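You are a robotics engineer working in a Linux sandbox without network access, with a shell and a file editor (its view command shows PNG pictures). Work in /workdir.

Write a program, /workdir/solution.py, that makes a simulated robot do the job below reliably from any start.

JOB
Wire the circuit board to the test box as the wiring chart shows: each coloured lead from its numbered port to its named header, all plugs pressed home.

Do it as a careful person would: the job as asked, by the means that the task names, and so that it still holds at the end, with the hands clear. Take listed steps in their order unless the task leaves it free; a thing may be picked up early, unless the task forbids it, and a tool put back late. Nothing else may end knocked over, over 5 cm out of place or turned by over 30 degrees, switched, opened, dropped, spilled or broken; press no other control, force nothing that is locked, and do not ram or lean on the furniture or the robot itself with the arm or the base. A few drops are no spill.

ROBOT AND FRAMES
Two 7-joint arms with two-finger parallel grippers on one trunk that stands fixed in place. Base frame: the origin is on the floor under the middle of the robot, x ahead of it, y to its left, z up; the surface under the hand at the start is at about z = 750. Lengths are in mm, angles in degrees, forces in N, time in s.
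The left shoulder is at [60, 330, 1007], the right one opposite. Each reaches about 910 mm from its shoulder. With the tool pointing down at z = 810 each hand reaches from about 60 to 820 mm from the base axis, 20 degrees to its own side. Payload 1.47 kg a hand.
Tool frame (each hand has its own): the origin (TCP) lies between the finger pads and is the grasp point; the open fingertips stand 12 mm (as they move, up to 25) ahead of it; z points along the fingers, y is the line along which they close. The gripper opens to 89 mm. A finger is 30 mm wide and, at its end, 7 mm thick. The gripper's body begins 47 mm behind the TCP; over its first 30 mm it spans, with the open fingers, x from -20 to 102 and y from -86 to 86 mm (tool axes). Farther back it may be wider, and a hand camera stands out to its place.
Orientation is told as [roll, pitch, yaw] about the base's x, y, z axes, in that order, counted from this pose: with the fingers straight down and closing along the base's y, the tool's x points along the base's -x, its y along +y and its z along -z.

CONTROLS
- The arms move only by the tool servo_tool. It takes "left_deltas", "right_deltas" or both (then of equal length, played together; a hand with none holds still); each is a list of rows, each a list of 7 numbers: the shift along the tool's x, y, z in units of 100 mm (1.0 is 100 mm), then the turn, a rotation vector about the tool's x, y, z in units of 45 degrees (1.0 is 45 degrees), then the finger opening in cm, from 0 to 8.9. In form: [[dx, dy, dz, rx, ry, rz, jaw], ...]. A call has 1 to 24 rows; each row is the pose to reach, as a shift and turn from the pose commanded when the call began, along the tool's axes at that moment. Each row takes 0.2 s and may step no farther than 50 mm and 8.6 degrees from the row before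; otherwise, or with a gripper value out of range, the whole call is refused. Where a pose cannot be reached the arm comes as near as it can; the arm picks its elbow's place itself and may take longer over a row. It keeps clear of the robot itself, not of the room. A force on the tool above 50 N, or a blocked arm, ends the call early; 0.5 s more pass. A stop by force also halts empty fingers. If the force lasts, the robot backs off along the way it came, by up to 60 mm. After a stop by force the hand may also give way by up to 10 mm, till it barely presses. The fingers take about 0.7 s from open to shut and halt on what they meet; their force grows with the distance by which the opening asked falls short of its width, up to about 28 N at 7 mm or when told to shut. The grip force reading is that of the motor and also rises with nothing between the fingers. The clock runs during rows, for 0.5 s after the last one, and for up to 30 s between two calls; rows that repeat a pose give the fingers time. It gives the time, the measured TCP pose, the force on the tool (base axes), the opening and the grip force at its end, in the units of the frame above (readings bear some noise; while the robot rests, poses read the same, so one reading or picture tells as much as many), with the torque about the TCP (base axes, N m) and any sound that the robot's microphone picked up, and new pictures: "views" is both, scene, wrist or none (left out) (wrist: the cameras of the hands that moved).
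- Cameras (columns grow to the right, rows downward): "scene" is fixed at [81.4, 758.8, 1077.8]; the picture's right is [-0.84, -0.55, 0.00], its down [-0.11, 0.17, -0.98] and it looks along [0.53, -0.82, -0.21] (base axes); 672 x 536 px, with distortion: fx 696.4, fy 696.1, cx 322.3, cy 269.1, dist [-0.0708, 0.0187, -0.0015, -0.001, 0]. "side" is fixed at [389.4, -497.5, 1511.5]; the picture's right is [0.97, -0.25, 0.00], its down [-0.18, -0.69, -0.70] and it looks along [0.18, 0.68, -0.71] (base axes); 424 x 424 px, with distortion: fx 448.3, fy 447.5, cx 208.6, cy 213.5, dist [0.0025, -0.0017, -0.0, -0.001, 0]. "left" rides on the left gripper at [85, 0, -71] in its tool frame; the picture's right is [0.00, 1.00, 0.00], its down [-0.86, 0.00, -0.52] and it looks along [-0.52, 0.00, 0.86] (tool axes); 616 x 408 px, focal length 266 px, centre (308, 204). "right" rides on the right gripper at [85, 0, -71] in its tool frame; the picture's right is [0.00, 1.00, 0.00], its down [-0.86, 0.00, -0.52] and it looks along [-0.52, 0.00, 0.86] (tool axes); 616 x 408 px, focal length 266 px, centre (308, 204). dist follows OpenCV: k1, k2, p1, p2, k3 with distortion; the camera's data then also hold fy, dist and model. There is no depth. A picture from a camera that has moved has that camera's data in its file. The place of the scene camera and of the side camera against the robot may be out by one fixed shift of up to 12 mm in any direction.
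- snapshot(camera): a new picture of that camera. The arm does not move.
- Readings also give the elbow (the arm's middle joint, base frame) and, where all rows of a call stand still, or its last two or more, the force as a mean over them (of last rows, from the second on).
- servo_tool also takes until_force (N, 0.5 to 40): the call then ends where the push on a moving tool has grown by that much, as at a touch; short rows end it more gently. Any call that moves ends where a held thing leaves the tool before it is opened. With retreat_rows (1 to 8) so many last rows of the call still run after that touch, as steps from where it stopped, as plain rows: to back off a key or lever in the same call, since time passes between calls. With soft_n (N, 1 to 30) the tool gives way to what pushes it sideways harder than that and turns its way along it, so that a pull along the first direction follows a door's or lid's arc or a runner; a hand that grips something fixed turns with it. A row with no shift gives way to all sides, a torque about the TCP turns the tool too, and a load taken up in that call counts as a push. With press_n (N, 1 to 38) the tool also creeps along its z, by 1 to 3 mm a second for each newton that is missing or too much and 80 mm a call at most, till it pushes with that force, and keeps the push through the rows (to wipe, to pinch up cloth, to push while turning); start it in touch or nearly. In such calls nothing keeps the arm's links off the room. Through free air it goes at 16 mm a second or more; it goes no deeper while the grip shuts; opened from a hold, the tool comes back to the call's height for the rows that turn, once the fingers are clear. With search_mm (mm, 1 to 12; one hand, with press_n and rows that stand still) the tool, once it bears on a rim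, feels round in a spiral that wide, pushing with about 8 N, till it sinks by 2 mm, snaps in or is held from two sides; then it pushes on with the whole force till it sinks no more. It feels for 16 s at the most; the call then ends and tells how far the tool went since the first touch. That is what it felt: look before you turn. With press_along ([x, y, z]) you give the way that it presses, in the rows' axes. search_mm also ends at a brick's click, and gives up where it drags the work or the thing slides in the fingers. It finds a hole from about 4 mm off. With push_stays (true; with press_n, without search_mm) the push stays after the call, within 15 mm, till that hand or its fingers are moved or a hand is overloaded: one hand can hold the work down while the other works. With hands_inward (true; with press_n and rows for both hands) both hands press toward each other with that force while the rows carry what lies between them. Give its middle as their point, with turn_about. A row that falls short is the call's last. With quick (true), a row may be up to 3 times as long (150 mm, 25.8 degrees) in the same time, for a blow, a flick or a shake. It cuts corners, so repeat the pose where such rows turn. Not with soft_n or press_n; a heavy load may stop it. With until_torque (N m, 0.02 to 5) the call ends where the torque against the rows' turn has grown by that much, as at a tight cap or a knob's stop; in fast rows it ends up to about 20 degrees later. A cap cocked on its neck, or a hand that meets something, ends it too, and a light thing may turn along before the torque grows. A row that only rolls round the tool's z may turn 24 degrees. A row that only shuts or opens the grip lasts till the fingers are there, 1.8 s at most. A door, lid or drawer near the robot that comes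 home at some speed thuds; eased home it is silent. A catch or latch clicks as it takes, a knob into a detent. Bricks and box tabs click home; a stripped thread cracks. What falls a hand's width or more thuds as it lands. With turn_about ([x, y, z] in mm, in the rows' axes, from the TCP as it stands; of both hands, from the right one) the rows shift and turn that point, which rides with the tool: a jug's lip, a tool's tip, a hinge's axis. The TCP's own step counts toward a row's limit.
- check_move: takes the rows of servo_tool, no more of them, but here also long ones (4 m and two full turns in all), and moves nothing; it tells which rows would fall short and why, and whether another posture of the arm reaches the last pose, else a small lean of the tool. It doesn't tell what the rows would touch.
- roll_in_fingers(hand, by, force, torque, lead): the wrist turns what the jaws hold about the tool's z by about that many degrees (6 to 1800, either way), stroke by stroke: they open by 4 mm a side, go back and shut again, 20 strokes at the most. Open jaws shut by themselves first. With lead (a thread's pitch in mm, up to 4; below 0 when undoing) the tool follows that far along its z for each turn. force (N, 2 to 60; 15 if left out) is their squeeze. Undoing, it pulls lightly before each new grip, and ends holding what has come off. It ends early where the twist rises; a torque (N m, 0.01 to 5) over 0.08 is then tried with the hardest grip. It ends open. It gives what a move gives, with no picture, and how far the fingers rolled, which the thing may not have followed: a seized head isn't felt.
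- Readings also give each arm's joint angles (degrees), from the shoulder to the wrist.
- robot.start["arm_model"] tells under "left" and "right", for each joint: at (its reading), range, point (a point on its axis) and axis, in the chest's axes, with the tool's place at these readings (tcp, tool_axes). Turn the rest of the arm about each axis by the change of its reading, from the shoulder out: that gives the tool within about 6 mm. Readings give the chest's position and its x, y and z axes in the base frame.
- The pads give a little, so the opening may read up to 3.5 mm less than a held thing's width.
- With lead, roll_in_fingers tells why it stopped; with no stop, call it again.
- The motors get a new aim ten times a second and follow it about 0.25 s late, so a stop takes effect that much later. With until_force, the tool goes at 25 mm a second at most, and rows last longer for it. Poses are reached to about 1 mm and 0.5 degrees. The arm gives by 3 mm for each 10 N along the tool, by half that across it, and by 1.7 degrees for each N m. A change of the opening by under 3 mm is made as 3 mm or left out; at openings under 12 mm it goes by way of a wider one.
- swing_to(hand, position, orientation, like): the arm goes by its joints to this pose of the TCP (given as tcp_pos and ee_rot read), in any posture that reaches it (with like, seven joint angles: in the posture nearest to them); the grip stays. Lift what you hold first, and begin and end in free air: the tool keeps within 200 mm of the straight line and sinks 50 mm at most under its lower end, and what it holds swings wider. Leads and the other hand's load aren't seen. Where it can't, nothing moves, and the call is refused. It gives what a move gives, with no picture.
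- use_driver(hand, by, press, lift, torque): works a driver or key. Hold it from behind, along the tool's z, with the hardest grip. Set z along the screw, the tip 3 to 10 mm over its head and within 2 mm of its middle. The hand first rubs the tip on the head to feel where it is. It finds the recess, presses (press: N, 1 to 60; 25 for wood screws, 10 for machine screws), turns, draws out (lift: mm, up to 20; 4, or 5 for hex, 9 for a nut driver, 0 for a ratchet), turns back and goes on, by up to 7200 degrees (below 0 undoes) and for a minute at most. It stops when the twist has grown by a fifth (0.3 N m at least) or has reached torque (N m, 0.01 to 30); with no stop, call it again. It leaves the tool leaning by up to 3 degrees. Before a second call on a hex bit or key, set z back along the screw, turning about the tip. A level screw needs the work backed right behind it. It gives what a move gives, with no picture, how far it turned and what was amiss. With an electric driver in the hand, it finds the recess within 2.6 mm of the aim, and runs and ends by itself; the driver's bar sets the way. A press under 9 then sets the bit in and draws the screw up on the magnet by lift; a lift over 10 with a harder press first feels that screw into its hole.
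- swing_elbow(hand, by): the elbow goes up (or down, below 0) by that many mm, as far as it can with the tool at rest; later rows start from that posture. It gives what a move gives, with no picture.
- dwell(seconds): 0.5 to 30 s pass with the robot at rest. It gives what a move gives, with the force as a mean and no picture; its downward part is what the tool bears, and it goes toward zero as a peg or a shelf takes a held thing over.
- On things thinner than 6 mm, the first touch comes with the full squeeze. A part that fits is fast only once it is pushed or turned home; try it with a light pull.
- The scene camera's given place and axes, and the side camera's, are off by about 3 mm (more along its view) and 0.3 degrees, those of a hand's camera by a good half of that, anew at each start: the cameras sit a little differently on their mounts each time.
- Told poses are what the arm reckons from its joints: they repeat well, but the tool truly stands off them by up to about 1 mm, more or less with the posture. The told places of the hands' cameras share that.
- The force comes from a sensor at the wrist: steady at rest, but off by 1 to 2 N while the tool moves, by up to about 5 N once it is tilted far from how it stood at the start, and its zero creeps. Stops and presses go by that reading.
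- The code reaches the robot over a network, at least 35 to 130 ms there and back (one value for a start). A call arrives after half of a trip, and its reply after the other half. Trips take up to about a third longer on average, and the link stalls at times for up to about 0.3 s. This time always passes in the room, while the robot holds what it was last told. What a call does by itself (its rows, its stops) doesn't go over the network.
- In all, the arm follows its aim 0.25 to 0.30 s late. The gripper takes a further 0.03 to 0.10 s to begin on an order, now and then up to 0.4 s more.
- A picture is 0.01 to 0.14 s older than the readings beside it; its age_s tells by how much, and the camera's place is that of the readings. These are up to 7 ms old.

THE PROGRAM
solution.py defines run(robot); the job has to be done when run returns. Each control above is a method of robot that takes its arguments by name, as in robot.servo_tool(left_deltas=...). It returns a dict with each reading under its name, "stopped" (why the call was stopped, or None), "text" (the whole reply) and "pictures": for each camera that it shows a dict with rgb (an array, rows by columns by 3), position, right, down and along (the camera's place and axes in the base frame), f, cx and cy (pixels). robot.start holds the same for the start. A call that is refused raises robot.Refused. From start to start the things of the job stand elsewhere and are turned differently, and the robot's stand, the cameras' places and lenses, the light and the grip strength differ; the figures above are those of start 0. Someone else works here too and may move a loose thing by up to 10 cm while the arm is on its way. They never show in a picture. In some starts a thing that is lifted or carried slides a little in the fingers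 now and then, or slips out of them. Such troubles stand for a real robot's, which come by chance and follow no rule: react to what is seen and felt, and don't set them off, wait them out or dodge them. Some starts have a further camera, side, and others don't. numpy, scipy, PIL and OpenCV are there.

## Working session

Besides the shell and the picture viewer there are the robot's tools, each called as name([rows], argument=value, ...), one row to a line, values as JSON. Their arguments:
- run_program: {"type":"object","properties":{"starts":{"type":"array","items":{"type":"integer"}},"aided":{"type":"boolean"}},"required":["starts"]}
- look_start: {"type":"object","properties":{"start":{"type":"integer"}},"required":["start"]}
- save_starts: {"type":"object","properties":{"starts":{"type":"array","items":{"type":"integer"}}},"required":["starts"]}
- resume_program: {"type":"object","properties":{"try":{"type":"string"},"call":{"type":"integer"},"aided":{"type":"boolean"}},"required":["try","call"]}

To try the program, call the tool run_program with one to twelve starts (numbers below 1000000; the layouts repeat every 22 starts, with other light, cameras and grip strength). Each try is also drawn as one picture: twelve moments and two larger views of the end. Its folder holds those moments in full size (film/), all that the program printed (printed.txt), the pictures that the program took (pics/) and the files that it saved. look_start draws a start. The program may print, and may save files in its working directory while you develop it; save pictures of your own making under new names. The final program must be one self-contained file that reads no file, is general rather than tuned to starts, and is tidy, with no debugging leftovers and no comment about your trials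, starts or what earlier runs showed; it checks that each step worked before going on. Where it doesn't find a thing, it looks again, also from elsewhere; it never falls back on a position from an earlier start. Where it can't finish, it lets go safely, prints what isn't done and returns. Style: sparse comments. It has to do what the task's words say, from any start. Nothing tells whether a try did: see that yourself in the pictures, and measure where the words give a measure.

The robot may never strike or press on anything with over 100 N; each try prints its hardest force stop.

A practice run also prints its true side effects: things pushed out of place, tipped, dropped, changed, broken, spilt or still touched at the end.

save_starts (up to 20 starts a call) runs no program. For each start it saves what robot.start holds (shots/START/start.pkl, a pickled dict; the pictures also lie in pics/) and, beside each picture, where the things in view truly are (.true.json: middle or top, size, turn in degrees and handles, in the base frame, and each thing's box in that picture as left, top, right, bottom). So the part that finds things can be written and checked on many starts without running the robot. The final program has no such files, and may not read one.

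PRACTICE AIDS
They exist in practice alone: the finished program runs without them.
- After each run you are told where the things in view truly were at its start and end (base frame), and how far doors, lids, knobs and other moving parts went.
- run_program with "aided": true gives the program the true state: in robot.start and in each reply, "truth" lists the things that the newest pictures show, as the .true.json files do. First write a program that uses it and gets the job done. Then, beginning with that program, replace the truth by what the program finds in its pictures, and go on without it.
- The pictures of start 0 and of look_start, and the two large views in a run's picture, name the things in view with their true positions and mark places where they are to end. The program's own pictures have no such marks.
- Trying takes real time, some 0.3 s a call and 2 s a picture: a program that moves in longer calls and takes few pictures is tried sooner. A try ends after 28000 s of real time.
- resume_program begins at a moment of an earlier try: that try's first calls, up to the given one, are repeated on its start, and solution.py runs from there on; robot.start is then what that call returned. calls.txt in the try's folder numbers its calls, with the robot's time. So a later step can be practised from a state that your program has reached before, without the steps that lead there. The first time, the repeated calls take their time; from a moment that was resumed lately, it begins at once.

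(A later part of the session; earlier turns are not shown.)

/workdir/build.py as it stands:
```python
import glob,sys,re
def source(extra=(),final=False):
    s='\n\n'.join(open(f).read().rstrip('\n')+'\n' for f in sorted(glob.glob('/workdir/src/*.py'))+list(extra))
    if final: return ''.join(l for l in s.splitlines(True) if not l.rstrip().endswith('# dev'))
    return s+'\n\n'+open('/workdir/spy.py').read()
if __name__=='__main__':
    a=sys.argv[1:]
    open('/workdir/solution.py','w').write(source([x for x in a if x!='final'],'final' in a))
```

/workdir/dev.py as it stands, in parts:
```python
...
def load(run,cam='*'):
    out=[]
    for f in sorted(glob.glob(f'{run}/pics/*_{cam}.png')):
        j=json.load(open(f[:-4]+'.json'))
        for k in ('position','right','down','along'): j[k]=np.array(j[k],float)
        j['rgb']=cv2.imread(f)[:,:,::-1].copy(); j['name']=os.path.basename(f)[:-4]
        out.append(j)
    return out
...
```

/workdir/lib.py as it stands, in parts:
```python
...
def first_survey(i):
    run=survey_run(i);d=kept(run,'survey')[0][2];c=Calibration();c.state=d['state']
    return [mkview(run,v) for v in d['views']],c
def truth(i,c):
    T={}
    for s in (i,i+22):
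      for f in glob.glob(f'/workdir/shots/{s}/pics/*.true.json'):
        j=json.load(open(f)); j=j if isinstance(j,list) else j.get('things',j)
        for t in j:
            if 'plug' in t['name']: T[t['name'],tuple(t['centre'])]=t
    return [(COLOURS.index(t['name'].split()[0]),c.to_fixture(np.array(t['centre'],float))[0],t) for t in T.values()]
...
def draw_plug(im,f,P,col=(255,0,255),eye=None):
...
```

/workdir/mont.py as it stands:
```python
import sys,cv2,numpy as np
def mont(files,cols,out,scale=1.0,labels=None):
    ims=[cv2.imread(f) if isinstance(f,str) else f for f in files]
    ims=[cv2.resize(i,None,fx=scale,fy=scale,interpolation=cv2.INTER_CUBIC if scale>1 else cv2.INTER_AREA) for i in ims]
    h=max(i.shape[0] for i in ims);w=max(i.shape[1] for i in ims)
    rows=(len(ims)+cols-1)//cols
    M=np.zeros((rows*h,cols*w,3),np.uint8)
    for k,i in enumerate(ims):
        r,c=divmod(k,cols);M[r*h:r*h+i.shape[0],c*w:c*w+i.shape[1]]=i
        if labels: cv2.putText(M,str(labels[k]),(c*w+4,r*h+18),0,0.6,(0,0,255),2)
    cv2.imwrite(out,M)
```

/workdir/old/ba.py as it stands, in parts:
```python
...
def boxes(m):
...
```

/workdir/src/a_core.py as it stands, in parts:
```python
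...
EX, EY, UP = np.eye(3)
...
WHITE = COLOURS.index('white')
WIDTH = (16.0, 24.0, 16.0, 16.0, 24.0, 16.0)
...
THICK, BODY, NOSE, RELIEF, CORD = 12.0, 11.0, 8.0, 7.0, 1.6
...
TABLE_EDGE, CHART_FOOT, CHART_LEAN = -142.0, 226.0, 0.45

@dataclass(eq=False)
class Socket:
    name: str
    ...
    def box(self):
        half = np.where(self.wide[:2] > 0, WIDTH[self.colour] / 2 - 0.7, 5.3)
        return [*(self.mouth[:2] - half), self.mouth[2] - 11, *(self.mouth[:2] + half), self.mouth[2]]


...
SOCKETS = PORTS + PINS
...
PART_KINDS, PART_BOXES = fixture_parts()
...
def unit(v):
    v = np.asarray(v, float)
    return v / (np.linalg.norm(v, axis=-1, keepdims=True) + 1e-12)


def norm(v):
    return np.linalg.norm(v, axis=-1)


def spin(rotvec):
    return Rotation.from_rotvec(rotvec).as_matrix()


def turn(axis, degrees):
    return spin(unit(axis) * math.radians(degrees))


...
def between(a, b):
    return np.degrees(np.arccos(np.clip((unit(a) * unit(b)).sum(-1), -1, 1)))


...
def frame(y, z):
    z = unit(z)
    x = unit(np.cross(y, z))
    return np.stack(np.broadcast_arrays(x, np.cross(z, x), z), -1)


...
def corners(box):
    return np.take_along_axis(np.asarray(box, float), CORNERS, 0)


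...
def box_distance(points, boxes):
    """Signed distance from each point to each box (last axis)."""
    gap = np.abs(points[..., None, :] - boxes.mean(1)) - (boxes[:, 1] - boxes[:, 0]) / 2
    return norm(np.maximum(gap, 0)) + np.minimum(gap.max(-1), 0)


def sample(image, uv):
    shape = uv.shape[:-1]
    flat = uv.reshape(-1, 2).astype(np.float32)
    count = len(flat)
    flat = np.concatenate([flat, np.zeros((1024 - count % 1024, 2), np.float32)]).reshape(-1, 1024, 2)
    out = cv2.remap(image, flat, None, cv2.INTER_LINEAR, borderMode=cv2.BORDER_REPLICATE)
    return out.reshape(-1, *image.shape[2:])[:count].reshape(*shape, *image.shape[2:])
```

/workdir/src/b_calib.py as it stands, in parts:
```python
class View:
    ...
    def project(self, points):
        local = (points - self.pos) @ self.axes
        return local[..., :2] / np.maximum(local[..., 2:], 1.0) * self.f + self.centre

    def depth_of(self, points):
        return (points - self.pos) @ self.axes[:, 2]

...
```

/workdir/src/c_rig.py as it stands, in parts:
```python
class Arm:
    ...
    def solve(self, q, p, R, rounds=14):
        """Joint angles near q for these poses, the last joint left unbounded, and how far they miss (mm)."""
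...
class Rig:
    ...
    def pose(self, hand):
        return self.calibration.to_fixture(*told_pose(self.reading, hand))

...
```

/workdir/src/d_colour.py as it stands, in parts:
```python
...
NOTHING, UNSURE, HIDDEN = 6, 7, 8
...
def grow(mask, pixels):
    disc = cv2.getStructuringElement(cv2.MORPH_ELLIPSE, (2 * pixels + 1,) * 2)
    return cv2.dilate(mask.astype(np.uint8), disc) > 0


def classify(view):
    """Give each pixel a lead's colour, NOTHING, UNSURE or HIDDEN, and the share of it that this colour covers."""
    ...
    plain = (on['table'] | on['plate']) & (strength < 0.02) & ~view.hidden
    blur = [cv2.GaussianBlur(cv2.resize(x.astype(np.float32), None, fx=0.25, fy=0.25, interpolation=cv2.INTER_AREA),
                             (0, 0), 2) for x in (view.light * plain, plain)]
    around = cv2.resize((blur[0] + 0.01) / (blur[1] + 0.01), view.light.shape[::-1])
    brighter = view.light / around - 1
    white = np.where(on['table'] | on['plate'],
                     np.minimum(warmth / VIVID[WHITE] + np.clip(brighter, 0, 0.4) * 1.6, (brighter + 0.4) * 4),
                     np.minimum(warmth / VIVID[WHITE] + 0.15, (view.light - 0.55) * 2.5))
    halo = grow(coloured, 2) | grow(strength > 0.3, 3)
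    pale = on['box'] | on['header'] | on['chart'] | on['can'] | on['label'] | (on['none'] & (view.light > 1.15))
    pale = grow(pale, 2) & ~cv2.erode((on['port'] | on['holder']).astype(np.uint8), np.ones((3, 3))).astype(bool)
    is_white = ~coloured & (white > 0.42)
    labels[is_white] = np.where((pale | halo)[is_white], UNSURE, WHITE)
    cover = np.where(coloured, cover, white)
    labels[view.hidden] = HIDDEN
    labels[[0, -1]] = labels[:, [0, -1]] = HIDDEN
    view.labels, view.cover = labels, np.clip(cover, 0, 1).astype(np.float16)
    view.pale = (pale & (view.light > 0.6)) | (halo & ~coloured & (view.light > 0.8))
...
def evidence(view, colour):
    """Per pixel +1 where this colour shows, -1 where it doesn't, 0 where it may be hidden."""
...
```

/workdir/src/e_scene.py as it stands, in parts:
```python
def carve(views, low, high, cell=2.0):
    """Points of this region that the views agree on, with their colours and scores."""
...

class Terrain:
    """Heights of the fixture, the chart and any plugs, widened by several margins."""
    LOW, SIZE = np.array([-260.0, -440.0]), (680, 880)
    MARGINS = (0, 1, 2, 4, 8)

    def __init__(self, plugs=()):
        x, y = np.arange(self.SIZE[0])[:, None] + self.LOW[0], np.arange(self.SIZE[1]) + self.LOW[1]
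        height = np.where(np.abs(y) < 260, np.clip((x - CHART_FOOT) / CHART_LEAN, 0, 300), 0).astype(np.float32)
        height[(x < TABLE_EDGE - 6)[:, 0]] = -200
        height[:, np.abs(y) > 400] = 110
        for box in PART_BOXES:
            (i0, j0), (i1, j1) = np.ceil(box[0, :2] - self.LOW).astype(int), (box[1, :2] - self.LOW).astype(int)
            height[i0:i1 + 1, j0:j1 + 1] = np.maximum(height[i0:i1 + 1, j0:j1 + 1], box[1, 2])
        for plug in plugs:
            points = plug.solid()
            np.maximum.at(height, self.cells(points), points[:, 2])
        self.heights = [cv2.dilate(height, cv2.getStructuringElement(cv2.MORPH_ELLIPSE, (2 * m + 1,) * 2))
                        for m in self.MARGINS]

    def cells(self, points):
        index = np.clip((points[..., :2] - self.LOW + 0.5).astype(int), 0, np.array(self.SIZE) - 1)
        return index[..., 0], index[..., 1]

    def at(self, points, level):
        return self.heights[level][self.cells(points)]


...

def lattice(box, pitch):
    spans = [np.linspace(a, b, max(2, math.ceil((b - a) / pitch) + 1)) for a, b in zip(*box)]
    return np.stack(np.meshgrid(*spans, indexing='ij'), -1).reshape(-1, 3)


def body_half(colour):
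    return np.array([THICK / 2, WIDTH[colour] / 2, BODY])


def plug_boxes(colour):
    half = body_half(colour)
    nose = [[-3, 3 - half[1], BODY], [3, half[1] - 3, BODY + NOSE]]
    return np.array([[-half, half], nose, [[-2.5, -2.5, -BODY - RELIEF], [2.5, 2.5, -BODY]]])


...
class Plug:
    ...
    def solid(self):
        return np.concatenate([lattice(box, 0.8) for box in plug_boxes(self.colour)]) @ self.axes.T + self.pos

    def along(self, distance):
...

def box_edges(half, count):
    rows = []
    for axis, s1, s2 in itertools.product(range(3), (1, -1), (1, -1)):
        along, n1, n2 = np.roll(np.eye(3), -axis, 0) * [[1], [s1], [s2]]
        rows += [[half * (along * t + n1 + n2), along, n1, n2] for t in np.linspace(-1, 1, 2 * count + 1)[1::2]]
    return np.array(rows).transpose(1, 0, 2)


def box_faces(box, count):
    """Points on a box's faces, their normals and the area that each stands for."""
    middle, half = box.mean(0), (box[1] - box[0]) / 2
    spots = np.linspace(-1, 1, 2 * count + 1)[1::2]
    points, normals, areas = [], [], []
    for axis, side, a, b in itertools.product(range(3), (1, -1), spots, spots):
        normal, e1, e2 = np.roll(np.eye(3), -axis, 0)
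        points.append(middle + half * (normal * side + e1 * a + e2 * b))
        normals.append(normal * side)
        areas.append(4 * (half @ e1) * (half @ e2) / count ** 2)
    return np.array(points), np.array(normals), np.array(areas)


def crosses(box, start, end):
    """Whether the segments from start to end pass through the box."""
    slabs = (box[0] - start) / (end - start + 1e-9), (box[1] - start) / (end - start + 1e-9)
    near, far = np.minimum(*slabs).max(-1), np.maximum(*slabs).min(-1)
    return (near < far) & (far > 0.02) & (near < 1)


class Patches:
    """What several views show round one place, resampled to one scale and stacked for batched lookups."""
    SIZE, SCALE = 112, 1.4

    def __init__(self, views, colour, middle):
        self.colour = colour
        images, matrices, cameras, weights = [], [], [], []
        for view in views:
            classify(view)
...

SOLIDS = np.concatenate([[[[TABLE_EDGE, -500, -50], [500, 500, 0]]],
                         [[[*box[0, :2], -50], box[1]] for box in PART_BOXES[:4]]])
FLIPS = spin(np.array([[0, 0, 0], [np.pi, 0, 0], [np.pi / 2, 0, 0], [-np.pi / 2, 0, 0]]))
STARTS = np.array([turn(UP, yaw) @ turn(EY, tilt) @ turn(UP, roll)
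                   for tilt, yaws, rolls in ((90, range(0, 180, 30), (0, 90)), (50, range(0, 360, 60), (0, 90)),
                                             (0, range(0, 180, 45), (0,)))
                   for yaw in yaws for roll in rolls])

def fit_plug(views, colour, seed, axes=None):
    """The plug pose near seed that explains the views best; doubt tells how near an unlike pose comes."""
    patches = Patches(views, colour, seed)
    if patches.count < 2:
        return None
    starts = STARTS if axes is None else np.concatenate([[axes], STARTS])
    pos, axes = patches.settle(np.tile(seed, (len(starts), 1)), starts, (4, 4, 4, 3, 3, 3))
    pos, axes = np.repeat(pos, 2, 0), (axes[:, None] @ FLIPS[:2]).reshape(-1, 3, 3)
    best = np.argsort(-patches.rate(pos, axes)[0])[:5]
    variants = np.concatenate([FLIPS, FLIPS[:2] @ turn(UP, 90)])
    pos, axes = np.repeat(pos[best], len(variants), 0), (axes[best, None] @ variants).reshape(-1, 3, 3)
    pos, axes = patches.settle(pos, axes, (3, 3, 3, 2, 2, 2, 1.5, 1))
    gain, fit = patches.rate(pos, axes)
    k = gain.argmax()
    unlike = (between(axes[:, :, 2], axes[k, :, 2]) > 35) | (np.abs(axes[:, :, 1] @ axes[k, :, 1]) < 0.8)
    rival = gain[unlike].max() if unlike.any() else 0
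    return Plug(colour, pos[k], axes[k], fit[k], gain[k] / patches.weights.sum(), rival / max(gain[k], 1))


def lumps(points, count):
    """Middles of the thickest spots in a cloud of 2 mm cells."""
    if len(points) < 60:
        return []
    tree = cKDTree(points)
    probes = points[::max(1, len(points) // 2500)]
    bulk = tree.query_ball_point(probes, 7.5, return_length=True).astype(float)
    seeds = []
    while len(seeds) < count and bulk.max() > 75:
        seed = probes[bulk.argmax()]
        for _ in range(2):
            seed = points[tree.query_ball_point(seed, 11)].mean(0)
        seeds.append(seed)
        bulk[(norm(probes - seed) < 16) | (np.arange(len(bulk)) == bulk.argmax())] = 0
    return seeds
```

View /workdir/v/a.png

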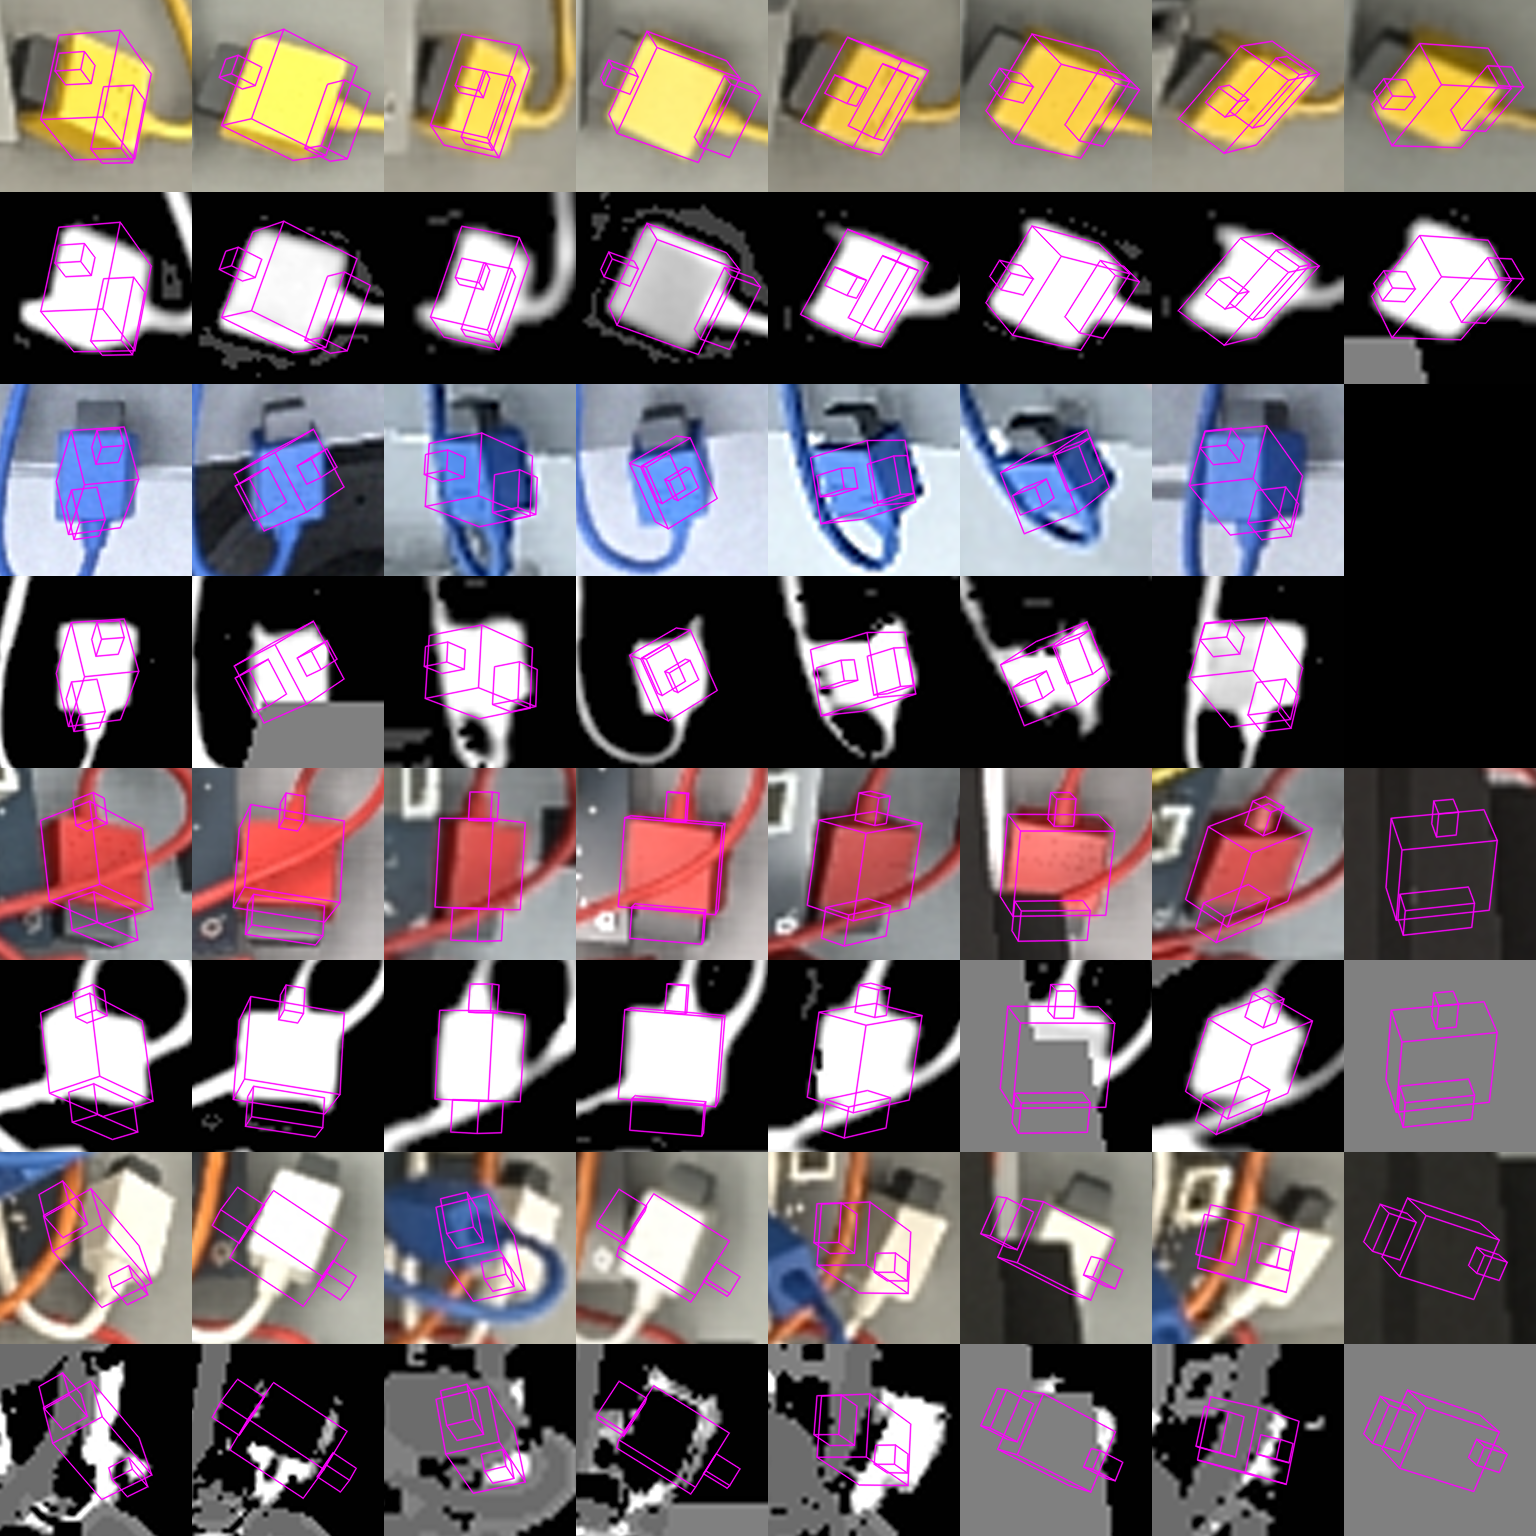

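```bash
cd /workdir; python - <<'EOF'
s=open('src/d_colour.py').read()
s=s.replace("""    halo = grow""","""    burnt = view.rgb.max(2) > 247
    white[burnt] = np.maximum(white[burnt], np.where(on['board'][burnt], 0.5, 0.9))
    halo = grow""")
s=s.replace("on['label'] | (on['none'] & (view.light > 1.15))","on['label'] | on['none'] | (on['board'] & burnt)")
s=s.replace("on['box'] | on['header'] | on['chart'] | on['can'] | on['label'] | on['none'] | (on['board'] & burnt)\n    pale = grow(pale, 2) &","grow(on['box'] | on['header'] | on['chart'] | on['can'] | on['label'], 2) | on['none']\n    pale &=")
s=s.replace("pale = pale &=","pale &=")
open('src/d_colour.py','w').write(s)
s=open('src/e_scene.py').read()
a=s.index('class Patches');b=s.index('SOLIDS = ')
s=s[:a]+'''def sinking(points):
    """How deep each point lies in the table or fixture, and the way out."""
    offset = points[..., None, :] - SOLIDS.mean(1)
    gap = np.abs(offset) - (SOLIDS[:, 1] - SOLIDS[:, 0]) / 2
    part = gap.max(-1).argmin(-1)[..., None, None]
    gap, offset = (np.take_along_axis(a, part, -2)[..., 0, :] for a in (gap, offset))
    return np.maximum(-gap.max(-1), 0), np.eye(3)[gap.argmax(-1)] * np.sign(offset)


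class Patches:
    """What several views show round one place, resampled to one scale and stacked for batched lookups."""

    def __init__(self, views, colour, middle, scale=1.4):
        self.size = size = int(76 * scale)
        self.boxes = plug_boxes(colour)
        self.hull = np.concatenate([corners(self.boxes[0]), corners(self.boxes[1])[1::2]])
        regions, pictures, matrices, cameras, weights = [], [], [], [], []
        for view in views:
            depth, uv = view.depth_of(middle), view.project(middle)
            if depth < 40 or (uv < -10).any() or (uv > np.array(view.rgb.shape[1::-1]) + 10).any():
                continue
            classify(view)
            zoom = scale * depth / view.f
            M = np.diag([zoom, zoom, 1.0])
            M[:2, 2] = size / 2 - zoom * uv
            if colour not in view.evidence:
                view.evidence[colour] = evidence(view, colour).astype(np.float16)
            clear = np.isin(view.labels, (colour, NOTHING, UNSURE, WHITE))
            layers = (view.evidence[colour], view.light, view.depth, view.bare & ~view.hidden, view.rgb, clear)
            patch = np.dstack([cv2.warpAffine(layer.astype(np.float32), M[:2], (size, size)) for layer in layers])
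            patch[[0, -1]] = patch[:, [0, -1]] = 0
            K = np.array([[view.f, 0, view.centre[0]], [0, view.f, view.centre[1]], [0, 0, 1]])
            regions.append(patch[..., :4])
            pictures.append(patch[..., 4:])
            matrices.append(M @ K @ view.axes.T)
            cameras.append(view.pos)
            weights.append(min(2.5, 300 / depth))
        self.count = len(cameras)
        if self.count:
            self.regions, self.pictures = np.concatenate(regions), np.concatenate(pictures)
            self.pictures[..., :3] = np.sqrt(self.pictures[..., :3] + 10)
            self.soft = self.regions.copy()
            self.soft[..., 0] = cv2.GaussianBlur(self.regions[..., 0], (0, 0), scale * 0.9)
            self.matrices, self.cameras = np.float32(matrices), np.float32(cameras)
            self.weights = np.array(weights)[:, None, None]

    def pixels(self, points):
        """Stacked pixel and depth for points whose first axis runs over the views."""
        rays = points.reshape(len(points), -1, 3).astype(np.float32) - self.cameras[:, None]
        local = rays @ self.matrices.transpose(0, 2, 1)
        uv = np.clip(local[..., :2] / local[..., 2:], 0, self.size - 1)
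        uv[..., 1] += np.arange(self.count)[:, None] * self.size
        shape = (self.count, *points.shape[1:-1])
        return uv.reshape(*shape, 2), local[..., 2].reshape(shape)

    def look(self, points, pos, axes, image):
        """Evidence, brightness, visibility and bareness at plug points, for each view and pose."""
        uv, depth = self.pixels((points @ axes.transpose(0, 2, 1) + pos[:, None])[None])
        values = sample(image, uv)
        values[..., 2] = values[..., 2] > depth - 4
        return values * values[..., 2:3]

    def eyes(self, pos, axes):
        return np.einsum('vhi,hij->vhj', self.cameras[:, None] - pos, axes)[:, :, None].astype(np.float32)

    def edges(self, edges, eye):
        """Per edge point: on how many visible faces it lies, its outward normal across the ray, its length seen."""
        points, along, n1, n2 = edges
        faces = (((eye - points) * n1).sum(-1) > 0).astype(int) + (((eye - points) * n2).sum(-1) > 0)
        normal = np.cross(unit(eye - points), along)
        length = norm(normal)
        normal *= (np.where((normal * (n1 + n2)).sum(-1) < 0, -1, 1) / (length + 1e-6))[..., None]
        return faces, normal, length

    def shift(self, pos, axes, points, normal, weight, push, hold):
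        """One least-squares step of each pose; hold(pos, axes) gives further rows, weights and pushes."""
        J = np.concatenate([normal, np.cross(points, normal) / 12], -1)
        seen = [np.moveaxis(a, 0, 1).reshape(len(pos), -1, *a.shape[3:]) for a in (J, weight * self.weights, push)]
        J, weight, push = (np.concatenate(pair, 1) for pair in zip(seen, hold(pos, axes)))
        Jt = (J * weight[..., None]).transpose(0, 2, 1)
        step = np.linalg.solve(Jt @ J + 0.4 * np.eye(6), Jt @ push[..., None])[..., 0]
        return pos + np.einsum('hij,hj->hi', axes, step[:, :3]), axes @ spin(step[:, 3:] / 12)

    def resting(self, pos, axes):
        depth, out = sinking(self.hull @ axes.transpose(0, 2, 1) + pos[:, None])
        out = out @ axes
        return np.concatenate([out, np.cross(self.hull, out) / 12], -1), (depth > 0) * 6.0, np.minimum(depth, 3)

    def settle(self, pos, axes, strides, nosed=True, hold=None):
        """Move the bodies until their outlines lie on the colour's border."""
        edges = box_edges(self.boxes[0], 2)
        for stride in strides:
            values, eye = self.look(edges[0], pos, axes, self.soft), self.eyes(pos, axes)
            faces, normal, length = self.edges(edges, eye)
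            weight = (faces == 1) * length * values[..., 2]
            if nosed:
                weight *= ~crosses(self.boxes[1] + [[-1], [1]], edges[0], eye)
            pos, axes = self.shift(pos, axes, edges[0], normal, weight, values[..., 0] * stride,
                                   hold or self.resting)
        return pos, axes

    def polish(self, pos, axes, reaches, hold=None):
        """Move the plugs onto the nearest sharp edges; also gives how strong these are."""
        body, nose = box_edges(self.boxes[0], 3), box_edges(self.boxes[1], 2)
        nose = nose[:, nose[0, :, 2] > BODY + 0.1]
        edges = np.concatenate([body, nose], 1)
        points, is_nose = edges[0], np.arange(edges.shape[1]) >= body.shape[1]
        for reach in reaches:
            eye = self.eyes(pos, axes)
            faces, normal, length = self.edges(edges, eye)
            covered = np.where(is_nose, crosses(self.boxes[0], points, eye) | (faces == 2),
                               crosses(self.boxes[1], points, eye) | crosses(self.boxes[2], points, eye))
            steps = np.arange(-reach - 0.8, reach + 0.81, 0.4, dtype=np.float32)
            line = points[:, None] + normal[..., None, :] * steps[:, None]
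            line = line.reshape(self.count, len(pos), -1, 3) @ axes.transpose(0, 2, 1) + pos[:, None]
            values = sample(self.pictures, self.pixels(line)[0]).reshape(*faces.shape, len(steps), 4)
            slope = norm(values[..., 4:, :3] - values[..., :-4, :3])
            near = slope * np.exp(-0.5 * (steps[2:-2] / reach) ** 2)
            sharp = (near / (near.max(-1, keepdims=True) + 1e-6)) ** 6 + 1e-9
            offset = (sharp * slope ** 2 * steps[2:-2]).sum(-1) / ((sharp * slope ** 2).sum(-1) + 1e-9)
            weight = (faces > 0) * ~covered * length * (values[..., 3].min(-1) > 0.5)
            weight *= self.look(points, pos, axes, self.regions)[..., 2]
            strength = np.minimum(slope[..., slope.shape[-1] // 2] / 2.5, 1)
            trust = np.minimum(near.max(-1) / 2, 1) ** 2 / (1 + (offset / (0.6 * reach)) ** 2)
            pos, axes = self.shift(pos, axes, points, normal, weight * trust, offset * 1.3, hold or self.resting)
        return pos, axes, ((strength - 0.3) * weight * self.weights).sum((0, 2))

    def rate(self, pos, axes):
        """Per pose: the area of matching colour that it explains, and the share of its body that matches."""
        eye = self.eyes(pos, axes)
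        parts = []
        for k, count in enumerate((5, 2, 2)):
            points, normals, areas = box_faces(self.boxes[k], count)
            area = np.maximum((unit(eye - points) * normals).sum(-1), 0) * areas * self.weights
            parts.append((area * ~crosses(self.boxes[0 if k else 1], points, eye),
                          self.look(points, pos, axes, self.regions)))
        (body, on_body), (nose, on_nose), (relief, on_relief) = parts
        explained = (body * on_body[..., 0]).sum((0, 2))
        dark = np.clip((0.8 - on_nose[..., 1]) * 5, -1, 1) * on_nose[..., 3] - np.maximum(on_nose[..., 0], 0)
        gain = explained + (nose * dark).sum((0, 2)) * 0.7 + (relief * (on_relief[..., 0] + 0.3)).sum((0, 2))
        tail = -UP * (BODY + RELIEF + np.array([[1.5], [4]]))
        gain += (self.look(tail, pos, axes, self.regions)[..., 0] * self.weights).sum((0, 2)) * 6
        sunk = sinking(self.hull @ axes.transpose(0, 2, 1) + pos[:, None])[0].max(1)
        gain -= np.maximum(sunk - 1, 0) * 12 * self.weights.sum()
        return gain, explained / ((body * np.abs(on_body[..., 0])).sum((0, 2)) + 150)


'''+s[b:]
a=s.index('def fit_plug');b=s.index('def lumps')
s=s[:a]+'''def unlike(axes, other, degrees):
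    return ((between(axes[:, :, 2], other[:, 2]) > degrees)
            | (np.abs(axes[:, :, 1] @ other[:, 1]) < math.cos(math.radians(degrees))))


def best_few(pos, axes, gain, count):
    chosen, gain = [], gain.copy()
    while len(chosen) < count and gain.max() > -np.inf:
        k = gain.argmax()
        chosen.append(k)
        gain[~unlike(axes, axes[k], 12) & (norm(pos - pos[k]) < 3)] = -np.inf
    return pos[chosen], axes[chosen]


def fit_plug(views, colour, seed, known=None):
    """The plug pose near seed that explains the views best; doubt tells how near an unlike pose comes."""
    patches = Patches(views, colour, seed)
    if patches.count < 2:
        return None
    pos, axes = patches.settle(np.tile(seed, (len(STARTS), 1)), STARTS, (4, 4, 4, 3, 3), nosed=False)
    pos, axes = np.repeat(pos, 2, 0), (axes[:, None] @ FLIPS[:2]).reshape(-1, 3, 3)
    pos, axes = best_few(pos, axes, patches.rate(pos, axes)[0], 6)
    variants = np.concatenate([FLIPS, FLIPS[:2] @ turn(UP, 90)])
    pos, axes = np.repeat(pos, len(variants), 0), (axes[:, None] @ variants).reshape(-1, 3, 3)
    pos, axes = patches.settle(pos, axes, (3, 3, 3, 2, 2, 2, 1.5))
    pos, axes = best_few(pos, axes, patches.rate(pos, axes)[0], 7)
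    if known:
        pos, axes = np.concatenate([pos, [known.pos]]), np.concatenate([axes, [known.axes]])
    pos, axes, sharpness = patches.polish(pos, axes, (2.4, 2, 1.6, 1.2, 1.2, 0.8))
    gain, fit = patches.rate(pos, axes)
    gain += 5 * sharpness
    k = gain.argmax()
    rival = max(gain[unlike(axes, axes[k], 30)], default=0)
    return Plug(colour, pos[k], axes[k], fit[k], gain[k] / patches.weights.sum(), rival / max(gain[k], 1))


'''+s[b:]
a=s.index('def box_edges');b=s.index('def box_faces')
s=s[:a]+'''def box_edges(box, count):
    middle, half = box.mean(0), (box[1] - box[0]) / 2
    rows = []
    for axis, s1, s2 in itertools.product(range(3), (1, -1), (1, -1)):
        along, n1, n2 = np.roll(np.eye(3), -axis, 0) * [[1], [s1], [s2]]
        rows += [[middle + half * (along * t + n1 + n2), along, n1, n2]
                 for t in np.linspace(-1, 1, 2 * count + 1)[1::2]]
    return np.float32(rows).transpose(1, 0, 2)


'''+s[b:]
open('src/e_scene.py','w').write(s)
EOF
cat > t5.py <<'EOF'
from lib import *
import itertools
A=[]
for i in (0,2,3,5,6,9,11,13):
    V,c=first_survey(i)
    for k,p,t in truth(i,c):
        if k==WHITE: continue
        P=fit_plug(V,k,p)
        if P and P.fit>.8 and norm(P.pos-p)<3: A.append((Patches(V,k,P.pos,2),P,p))
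def score(dx,dy,dz,nl,nx,ny):
    S=0;O=[]
    for pa,P,p in A[::2]:
        h=body_half(P.colour)+[dx,dy,dz];pa.boxes[0]=[-h,h];pa.boxes[1]=[[-3-nx,3-WIDTH[P.colour]/2-ny,h[2]],[3+nx,WIDTH[P.colour]/2-3+ny,h[2]+nl]]
        pos,ax,s=pa.polish(P.pos[None],P.axes[None],(1.2,1.2,.8,.8));S+=s[0];O.append((p-pos[0])@ax[0])
    return round(S),np.median(O,0)
x=[0,0,0,8,0,0];print(len(A),score(*x))
for j in (2,3,0,1,4,5,2,3):
    r=[]
    for d in(-.8,-.4,0,.4,.8):
        y=list(x);y[j]+=d;r.append((score(*y)[0],d))
    x[j]+=max(r)[1];print(j,r)
print(x,score(*x))
EOF
export OMP_NUM_THREADS=1 OPENBLAS_NUM_THREADS=1; python t5.py
```

```text
43 (1649, array([-0.15,  0.13,  0.59]))
2 [(1654, -0.8), (1674, -0.4), (1649, 0), (1629, 0.4), (1522, 0.8)]
3 [(1654, -0.8), (1672, -0.4), (1674, 0), (1667, 0.4), (1654, 0.8)]
0 [(1675, -0.8), (1688, -0.4), (1674, 0), (1629, 0.4), (1546, 0.8)]
1 [(1663, -0.8), (1706, -0.4), (1688, 0), (1635, 0.4), (1546, 0.8)]
4 [(1694, -0.8), (1703, -0.4), (1706, 0), (1704, 0.4), (1692, 0.8)]
5 [(1678, -0.8), (1697, -0.4), (1706, 0), (1697, 0.4), (1669, 0.8)]
2 [(1572, -0.8), (1676, -0.4), (1706, 0), (1681, 0.4), (1664, 0.8)]
3 [(1684, -0.8), (1703, -0.4), (1706, 0), (1699, 0.4), (1692, 0.8)]
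[-0.4, -0.4, -0.4, 8, 0, 0] (1706, array([-0.13,  0.12,  0.51]))
```

```bash
cd /workdir; export OMP_NUM_THREADS=1 OPENBLAS_NUM_THREADS=1; python t4.py $(seq 0 10) > /tmp/a & python t4.py $(seq 11 21) > /tmp/b; wait; cat /tmp/a /tmp/b
```

```text
0 22056 1.6 4.4
4 red BAD [165.37 234.74  11.  ] [  5.58 -20.44 -13.14] [  0.66 335.86   0.84] 97
4 white MISSED [185.49 150.77  15.  ]
4 white extra [179.62 149.01  32.21] [  0.66 197.01   0.98]
4 white extra [178.73 148.37  34.19] [  0.67 192.64   0.97]
5 white extra [92.2  48.35 16.52] [  0.3  169.88   0.97]
6 green BAD [ 191.29 -232.21    5.92] [ 3.88 -6.44  7.82] [  0.6  263.12   0.9 ] 90
7 green MISSED [ 23.69 105.73  15.07]
8 22501 1.4 3.7
10 blue BAD [206.51  32.77  13.99] [ 7.2  -1.97  0.28] [  0.72 177.53   0.92] 90
[[  0.31   0.08   0.09   0.6  218.94   0.73]
 [  0.84   0.65   0.5    0.84 429.58   0.84]
 [  1.4    2.24   1.76   0.93 572.33   0.93]
 [  7.2   20.44  13.14   0.96 666.86   1.  ]]
[[  0.3    0.21   0.13   0.61 224.59   0.7 ]
 [  0.78   0.83   0.72   0.78 358.49   0.83]
 [  1.2    2.14   1.13   0.92 470.11   0.88]
 [  1.57   4.16   2.07   0.94 486.67   0.91]]
12 blue extra [204.13   5.47  14.41] [  0.74 250.7    0.91]
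12 blue extra [204.02   5.18  13.97] [  0.74 248.01   0.92]
14 blue BAD [ 203.95 -143.81   14.04] [  0.57  -3.11 -13.72] [  0.71 286.64   0.99] 114
15 white MISSED [214.08  70.58   7.04]
16 red BAD [-103.34  109.02   11.98] [  2.13 -11.68  -0.6 ] [  0.75 301.77   0.89] 110
16 white BAD [-13.53 -64.09  29.98] [ 0.25 -0.9  28.41] [  0.82 320.31   0.94] 58
16 21513 1.1 3.5
21 white BAD [-141.58  148.96    6.87] [  6.17  -9.88 -18.55] [ 0.65 97.2   0.97] 77
[[  0.27   0.08   0.01   0.59 226.54   0.71]
 [  0.86   0.66   0.46   0.86 429.5    0.83]
 [  1.32   2.38   1.47   0.93 592.28   0.91]
 [  2.13  11.68  13.72   0.96 695.67   0.99]]
[[  0.25   0.09   0.19   0.67 253.39   0.79]
 [  0.61   0.46   0.93   0.85 365.32   0.89]
 [  1.24   1.89   2.04   0.91 509.16   0.94]
 [  6.17   9.88  28.41   0.94 541.4    0.97]]
```

```bash
cd /workdir
python - <<'EOF'
s=open('src/e_scene.py').read()
a=s.index('class Terrain');b=s.index('def lattice')
s=s[:a]+'''def bench_heights():
    x, y = np.arange(-400, 500)[:, None], np.arange(-600, 600)
    height = np.where(np.abs(y) < 260, np.clip((x - CHART_FOOT) / CHART_LEAN, 0, 300), 0).astype(np.float32)
    height[x[:, 0] < TABLE_EDGE - 6] = -200
    height[:, np.abs(y) > 405] = 110
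    for box in PART_BOXES:
        inside = (x >= box[0, 0]) & (x <= box[1, 0]) & (y >= box[0, 1]) & (y <= box[1, 1])
        height[inside] = np.maximum(height[inside], box[1, 2])
    return height


class Terrain:
    """Heights of the bench and of some plugs round a place, widened by several margins."""
    BENCH, CORNER = bench_heights(), np.array([-400, -600])
    MARGINS = (0, 1, 2, 4, 8)

    def __init__(self, plugs=(), middle=(50, 0), reach=600):
        first = np.maximum(np.round(middle[:2]).astype(int) - reach - self.CORNER, 0)
        self.low = first + self.CORNER
        self.heights = [self.BENCH[first[0]:first[0] + 2 * reach, first[1]:first[1] + 2 * reach].copy()]
        for plug in plugs:
            if np.abs(plug.pos[:2] - middle[:2]).max() < reach - 25:
                points = plug.solid()
                np.maximum.at(self.heights[0], self.cells(points), points[:, 2])
        self.heights += [cv2.dilate(self.heights[0], cv2.getStructuringElement(cv2.MORPH_ELLIPSE, (2 * m + 1,) * 2))
                         for m in self.MARGINS[1:]]

    def cells(self, points):
        index = np.clip((points[..., :2] - self.low + 0.5).astype(int), 0, np.array(self.heights[0].shape) - 1)
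        return index[..., 0], index[..., 1]

    def at(self, points, level):
        return self.heights[level][self.cells(points)]

    def room(self, points):
        """Per set of points (last but one axis): its least height over the terrain, for each margin."""
        cells = self.cells(points)
        return np.stack([(points[..., 2] - height[cells]).min(-1) for height in self.heights], -1)


GROUND = Terrain()


'''+s[b:]
s=s.replace("""        return np.concatenate([lattice(box, 0.8) for box in plug_boxes(self.colour)]) @ self.axes.T + self.pos
""","""        return plug_skin(self.colour) @ self.axes.T + self.pos

    def distance(self, points):
        return box_distance((points - self.pos) @ self.axes, plug_boxes(self.colour)).min(-1)
""")
s=s.replace("""@dataclass(eq=False)
class Plug""","""def skin(box, pitch):
    points = lattice(box, pitch)
    return points[box_distance(points, box[None])[:, 0] > -1e-6]


@functools.cache
def plug_skin(colour):
    return np.concatenate([skin(box, 0.7) for box in plug_boxes(colour)])


@dataclass(eq=False)
class Plug""")
s+='''

def seated_plug(socket, side=1):
    return Plug(socket.colour, socket.mouth + UP * BODY, frame(socket.wide * side, -UP), socket=socket)


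def is_seated(plug, socket):
    offset = plug.pos - seated_plug(socket).pos
    return (norm(offset[:2]) < 2.5 and abs(offset[2]) < 2.2 and between(plug.axes[:, 2], -UP) < 9
            and abs(plug.axes[:, 1] @ socket.wide) > 0.97)


def find_plugs(views, colour, points, seated):
    """Both plugs of a lead, as far as they show; seated lists the sockets that should hold one."""
    plugs = []
    for socket in seated:
        plug = seated_plug(socket)
        patches = Patches(views, colour, plug.pos)
        if patches.count < 2:
            plugs.append(plug)
            continue
        pos, axes, _ = patches.polish(plug.pos[None], plug.axes[None], (2, 1.6, 1.2, 1.2))
        gain, fit = patches.rate(pos, axes)
        seen = Plug(colour, pos[0], axes[0], fit[0], gain[0] / patches.weights.sum(), socket=socket)
        log('   seated?', socket.name, seen.pos - plug.pos, between(seen.axes[:, 2], -UP), seen.fit, seen.gain)  # dev
        if seen.fit > 0.3 and is_seated(seen, socket):
            plugs.append(seen)
    loose = []
    for plug in plugs:
        points = points[plug.distance(points) > 4]
    for seed in lumps(points, 4 - len(plugs)) if len(plugs) < 2 else ():
        if any(plug.distance(seed) < 3 for plug in loose):
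            continue
        plug = fit_plug(views, colour, seed)
        if plug and plug.fit > 0.35 and plug.gain > 90:
            loose.append(plug)
    for plug in sorted(loose, key=lambda p: -p.gain * p.fit):
        if len(plugs) < 2 and all(norm(plug.pos - other.pos) > 11 for other in plugs):
            plug.socket = next((s for s in SOCKETS if s.colour == colour and is_seated(plug, s)), None)
            plugs.append(plug)
    return plugs


def centre_line(points, scores):
    """A cord's cloud thinned to points some 3 mm apart on its middle, without stray bits."""
    if len(points) < 10:
        return np.zeros((0, 3))
    tree = cKDTree(points)
    line = points[np.unique(np.floor(points / 3.5), axis=0, return_index=True)[1]]
    for _ in range(2):
        distance, index = tree.query(line, min(48, len(points)))
        weight = np.exp(-0.5 * (distance / 3) ** 2) * scores[index] ** 2 + 1e-9
        line = (points[index] * weight[..., None]).sum(1) / weight.sum(1, keepdims=True)
    tree, free = cKDTree(line), np.ones(len(line), bool)
    for k in np.argsort(-weight.sum(1)):
        if free[k]:
            free[tree.query_ball_point(line[k], 2.6)] = False
            free[k] = True
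    line = line[free]
    groups = csgraph.connected_components(links(line, 9))[1]
    return line[np.bincount(groups)[groups] >= 5]


def links(points, reach):
    i, j = cKDTree(points).query_pairs(reach, output_type='ndarray').T
    return csr_matrix((norm(points[i] - points[j]) + 1e-3, (i, j)), shape=(len(points),) * 2)


class Scene:
    """The plugs and cords that a set of views shows."""

    def __init__(self, views, seated):
        self.views = views
        points, colours, scores = carve(views, (-180, -340, 1), (260, 350, 200))
        self.plugs = [plug for c in range(6)
                      for plug in find_plugs(views, c, points[colours == c], [s for s in seated if s.colour == c])]
        self.cords = []
        for c in range(6):
            keep = colours == c
            for plug in self.lead(c):
                keep[keep] = box_distance((points[keep] - plug.pos) @ plug.axes, plug_boxes(c)[:1])[:, 0] > 4.5
            self.cords.append(centre_line(points[keep], scores[keep]))

    def lead(self, colour):
        return [plug for plug in self.plugs if plug.colour == colour]

    def cords_near(self, place, reach):
        points = np.concatenate(self.cords)
        colours = np.repeat(np.arange(6), [len(cord) for cord in self.cords])
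        near = norm(points - place) < reach
        return points[near], colours[near]

    def terrain(self, place, without=None):
        return Terrain([plug for plug in self.plugs if plug is not without], place, 200)
'''
open('src/e_scene.py','w').write(s)
s=open('src/a_core.py').read()
s=s.replace("import itertools","import functools\nimport itertools")
open('src/a_core.py','w').write(s)
EOF
cat >> lib.py <<'EOF'
def log(*a):
    if VERB[0]: print(*a)
def keep(*a): pass
VERB=[0]
PAL=np.array([[255,80,0],[0,0,255],[0,200,0],[255,255,255],[0,255,255],[0,140,255],[40,40,40],[130,60,130],[0,0,0]],np.uint8)
def top_map(plugs,cords,s=1.3):
    f=lambda X:np.stack([(340-X[...,1])*s,(260-X[...,0])*s],-1)
    im=np.full((int(440*s),int(680*s),3),70,np.uint8)
    for b in PART_BOXES: cv2.rectangle(im,tuple(f(b[0]).astype(int)),tuple(f(b[1]).astype(int)),(130,130,130),1)
    P=np.concatenate([np.c_[c,np.full(len(c),k)] for k,c in enumerate(cords)])
    for p in P[np.argsort(P[:,2])]: cv2.circle(im,tuple(f(p[:3]).round().astype(int)),1+int(p[2]/45),PAL[int(p[3])].tolist(),-1)
    for p in plugs: draw_plug(im,f,p,PAL[p.colour].tolist())
    return im
EOF
cat > t6.py <<'EOF'
from lib import *
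for i in map(int,sys.argv[1:]):
    V,c=first_survey(i);t=time.time();S=Scene(V,[]);S.views=None
    pickle.dump(([p.__dict__ for p in S.plugs],S.cords),open(f'v/scene{i}.pkl','wb'))
    print(i,[len(S.lead(k)) for k in range(6)],[len(x) for x in S.cords],round(time.time()-t,1))
EOF
cat >> lib.py <<'EOF'
def scene_of(plugs,cords):
    S=Scene.__new__(Scene);S.cords=cords;S.plugs=[Plug(**p) for p in plugs]
    for p in S.plugs: p.socket=next((s for s in SOCKETS if s.name==p.socket),None)
    return S
def first_scene(i): return scene_of(*pickle.load(open(f'/workdir/v/scene{i}.pkl','rb')))
EOF
export OMP_NUM_THREADS=1 OPENBLAS_NUM_THREADS=1; python t6.py $(seq 0 10) > /tmp/a & python t6.py $(seq 11 21) > /tmp/b; wait; cat /tmp/a /tmp/b; python -c "
from lib import *
mont([top_map(S.plugs,S.cords,1.15) for S in map(first_scene,(0,2,6,12,17,18))],2,'v/a.png',labels=(0,2,6,12,17,18))"
```

```text
0 [2, 2, 2, 2, 2, 2] [99, 129, 106, 99, 125, 279] 5.6
1 [2, 2, 2, 2, 2, 2] [365, 168, 127, 26, 132, 323] 5.9
2 [2, 2, 2, 2, 2, 2] [114, 131, 99, 102, 155, 236] 4.9
3 [2, 2, 2, 2, 2, 2] [115, 179, 101, 105, 158, 124] 4.7
4 [2, 2, 2, 2, 2, 2] [126, 141, 120, 128, 244, 131] 5.5
5 [2, 2, 2, 2, 2, 2] [168, 125, 110, 108, 145, 180] 5.5
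6 [2, 2, 2, 2, 2, 2] [121, 199, 125, 124, 160, 185] 4.6
7 [2, 2, 2, 2, 2, 2] [121, 107, 169, 234, 176, 167] 3.9
8 [2, 2, 2, 2, 2, 2] [107, 145, 118, 84, 194, 182] 4.3
9 [2, 2, 2, 2, 2, 2] [126, 166, 156, 128, 156, 295] 4.6
10 [2, 2, 2, 2, 2, 2] [117, 163, 113, 65, 138, 198] 3.4
11 [2, 2, 2, 2, 2, 2] [138, 179, 124, 106, 179, 145] 5.0
12 [2, 2, 2, 2, 2, 2] [210, 153, 100, 114, 159, 191] 4.4
13 [2, 2, 2, 2, 2, 2] [113, 73, 110, 115, 123, 174] 5.2
14 [2, 2, 2, 2, 2, 2] [397, 126, 139, 99, 151, 128] 3.9
15 [2, 2, 2, 1, 2, 2] [111, 140, 83, 112, 205, 213] 4.5
16 [2, 2, 2, 2, 2, 2] [138, 130, 127, 129, 161, 129] 3.7
17 [2, 2, 2, 2, 2, 2] [103, 159, 108, 53, 194, 191] 4.1
18 [2, 2, 2, 2, 2, 2] [102, 128, 105, 61, 437, 149] 4.2
19 [2, 2, 2, 2, 2, 2] [121, 159, 120, 126, 185, 174] 4.1
20 [2, 2, 2, 2, 2, 2] [90, 163, 105, 158, 140, 252] 3.7
21 [2, 2, 2, 2, 2, 2] [138, 147, 103, 159, 134, 151] 4.7
```

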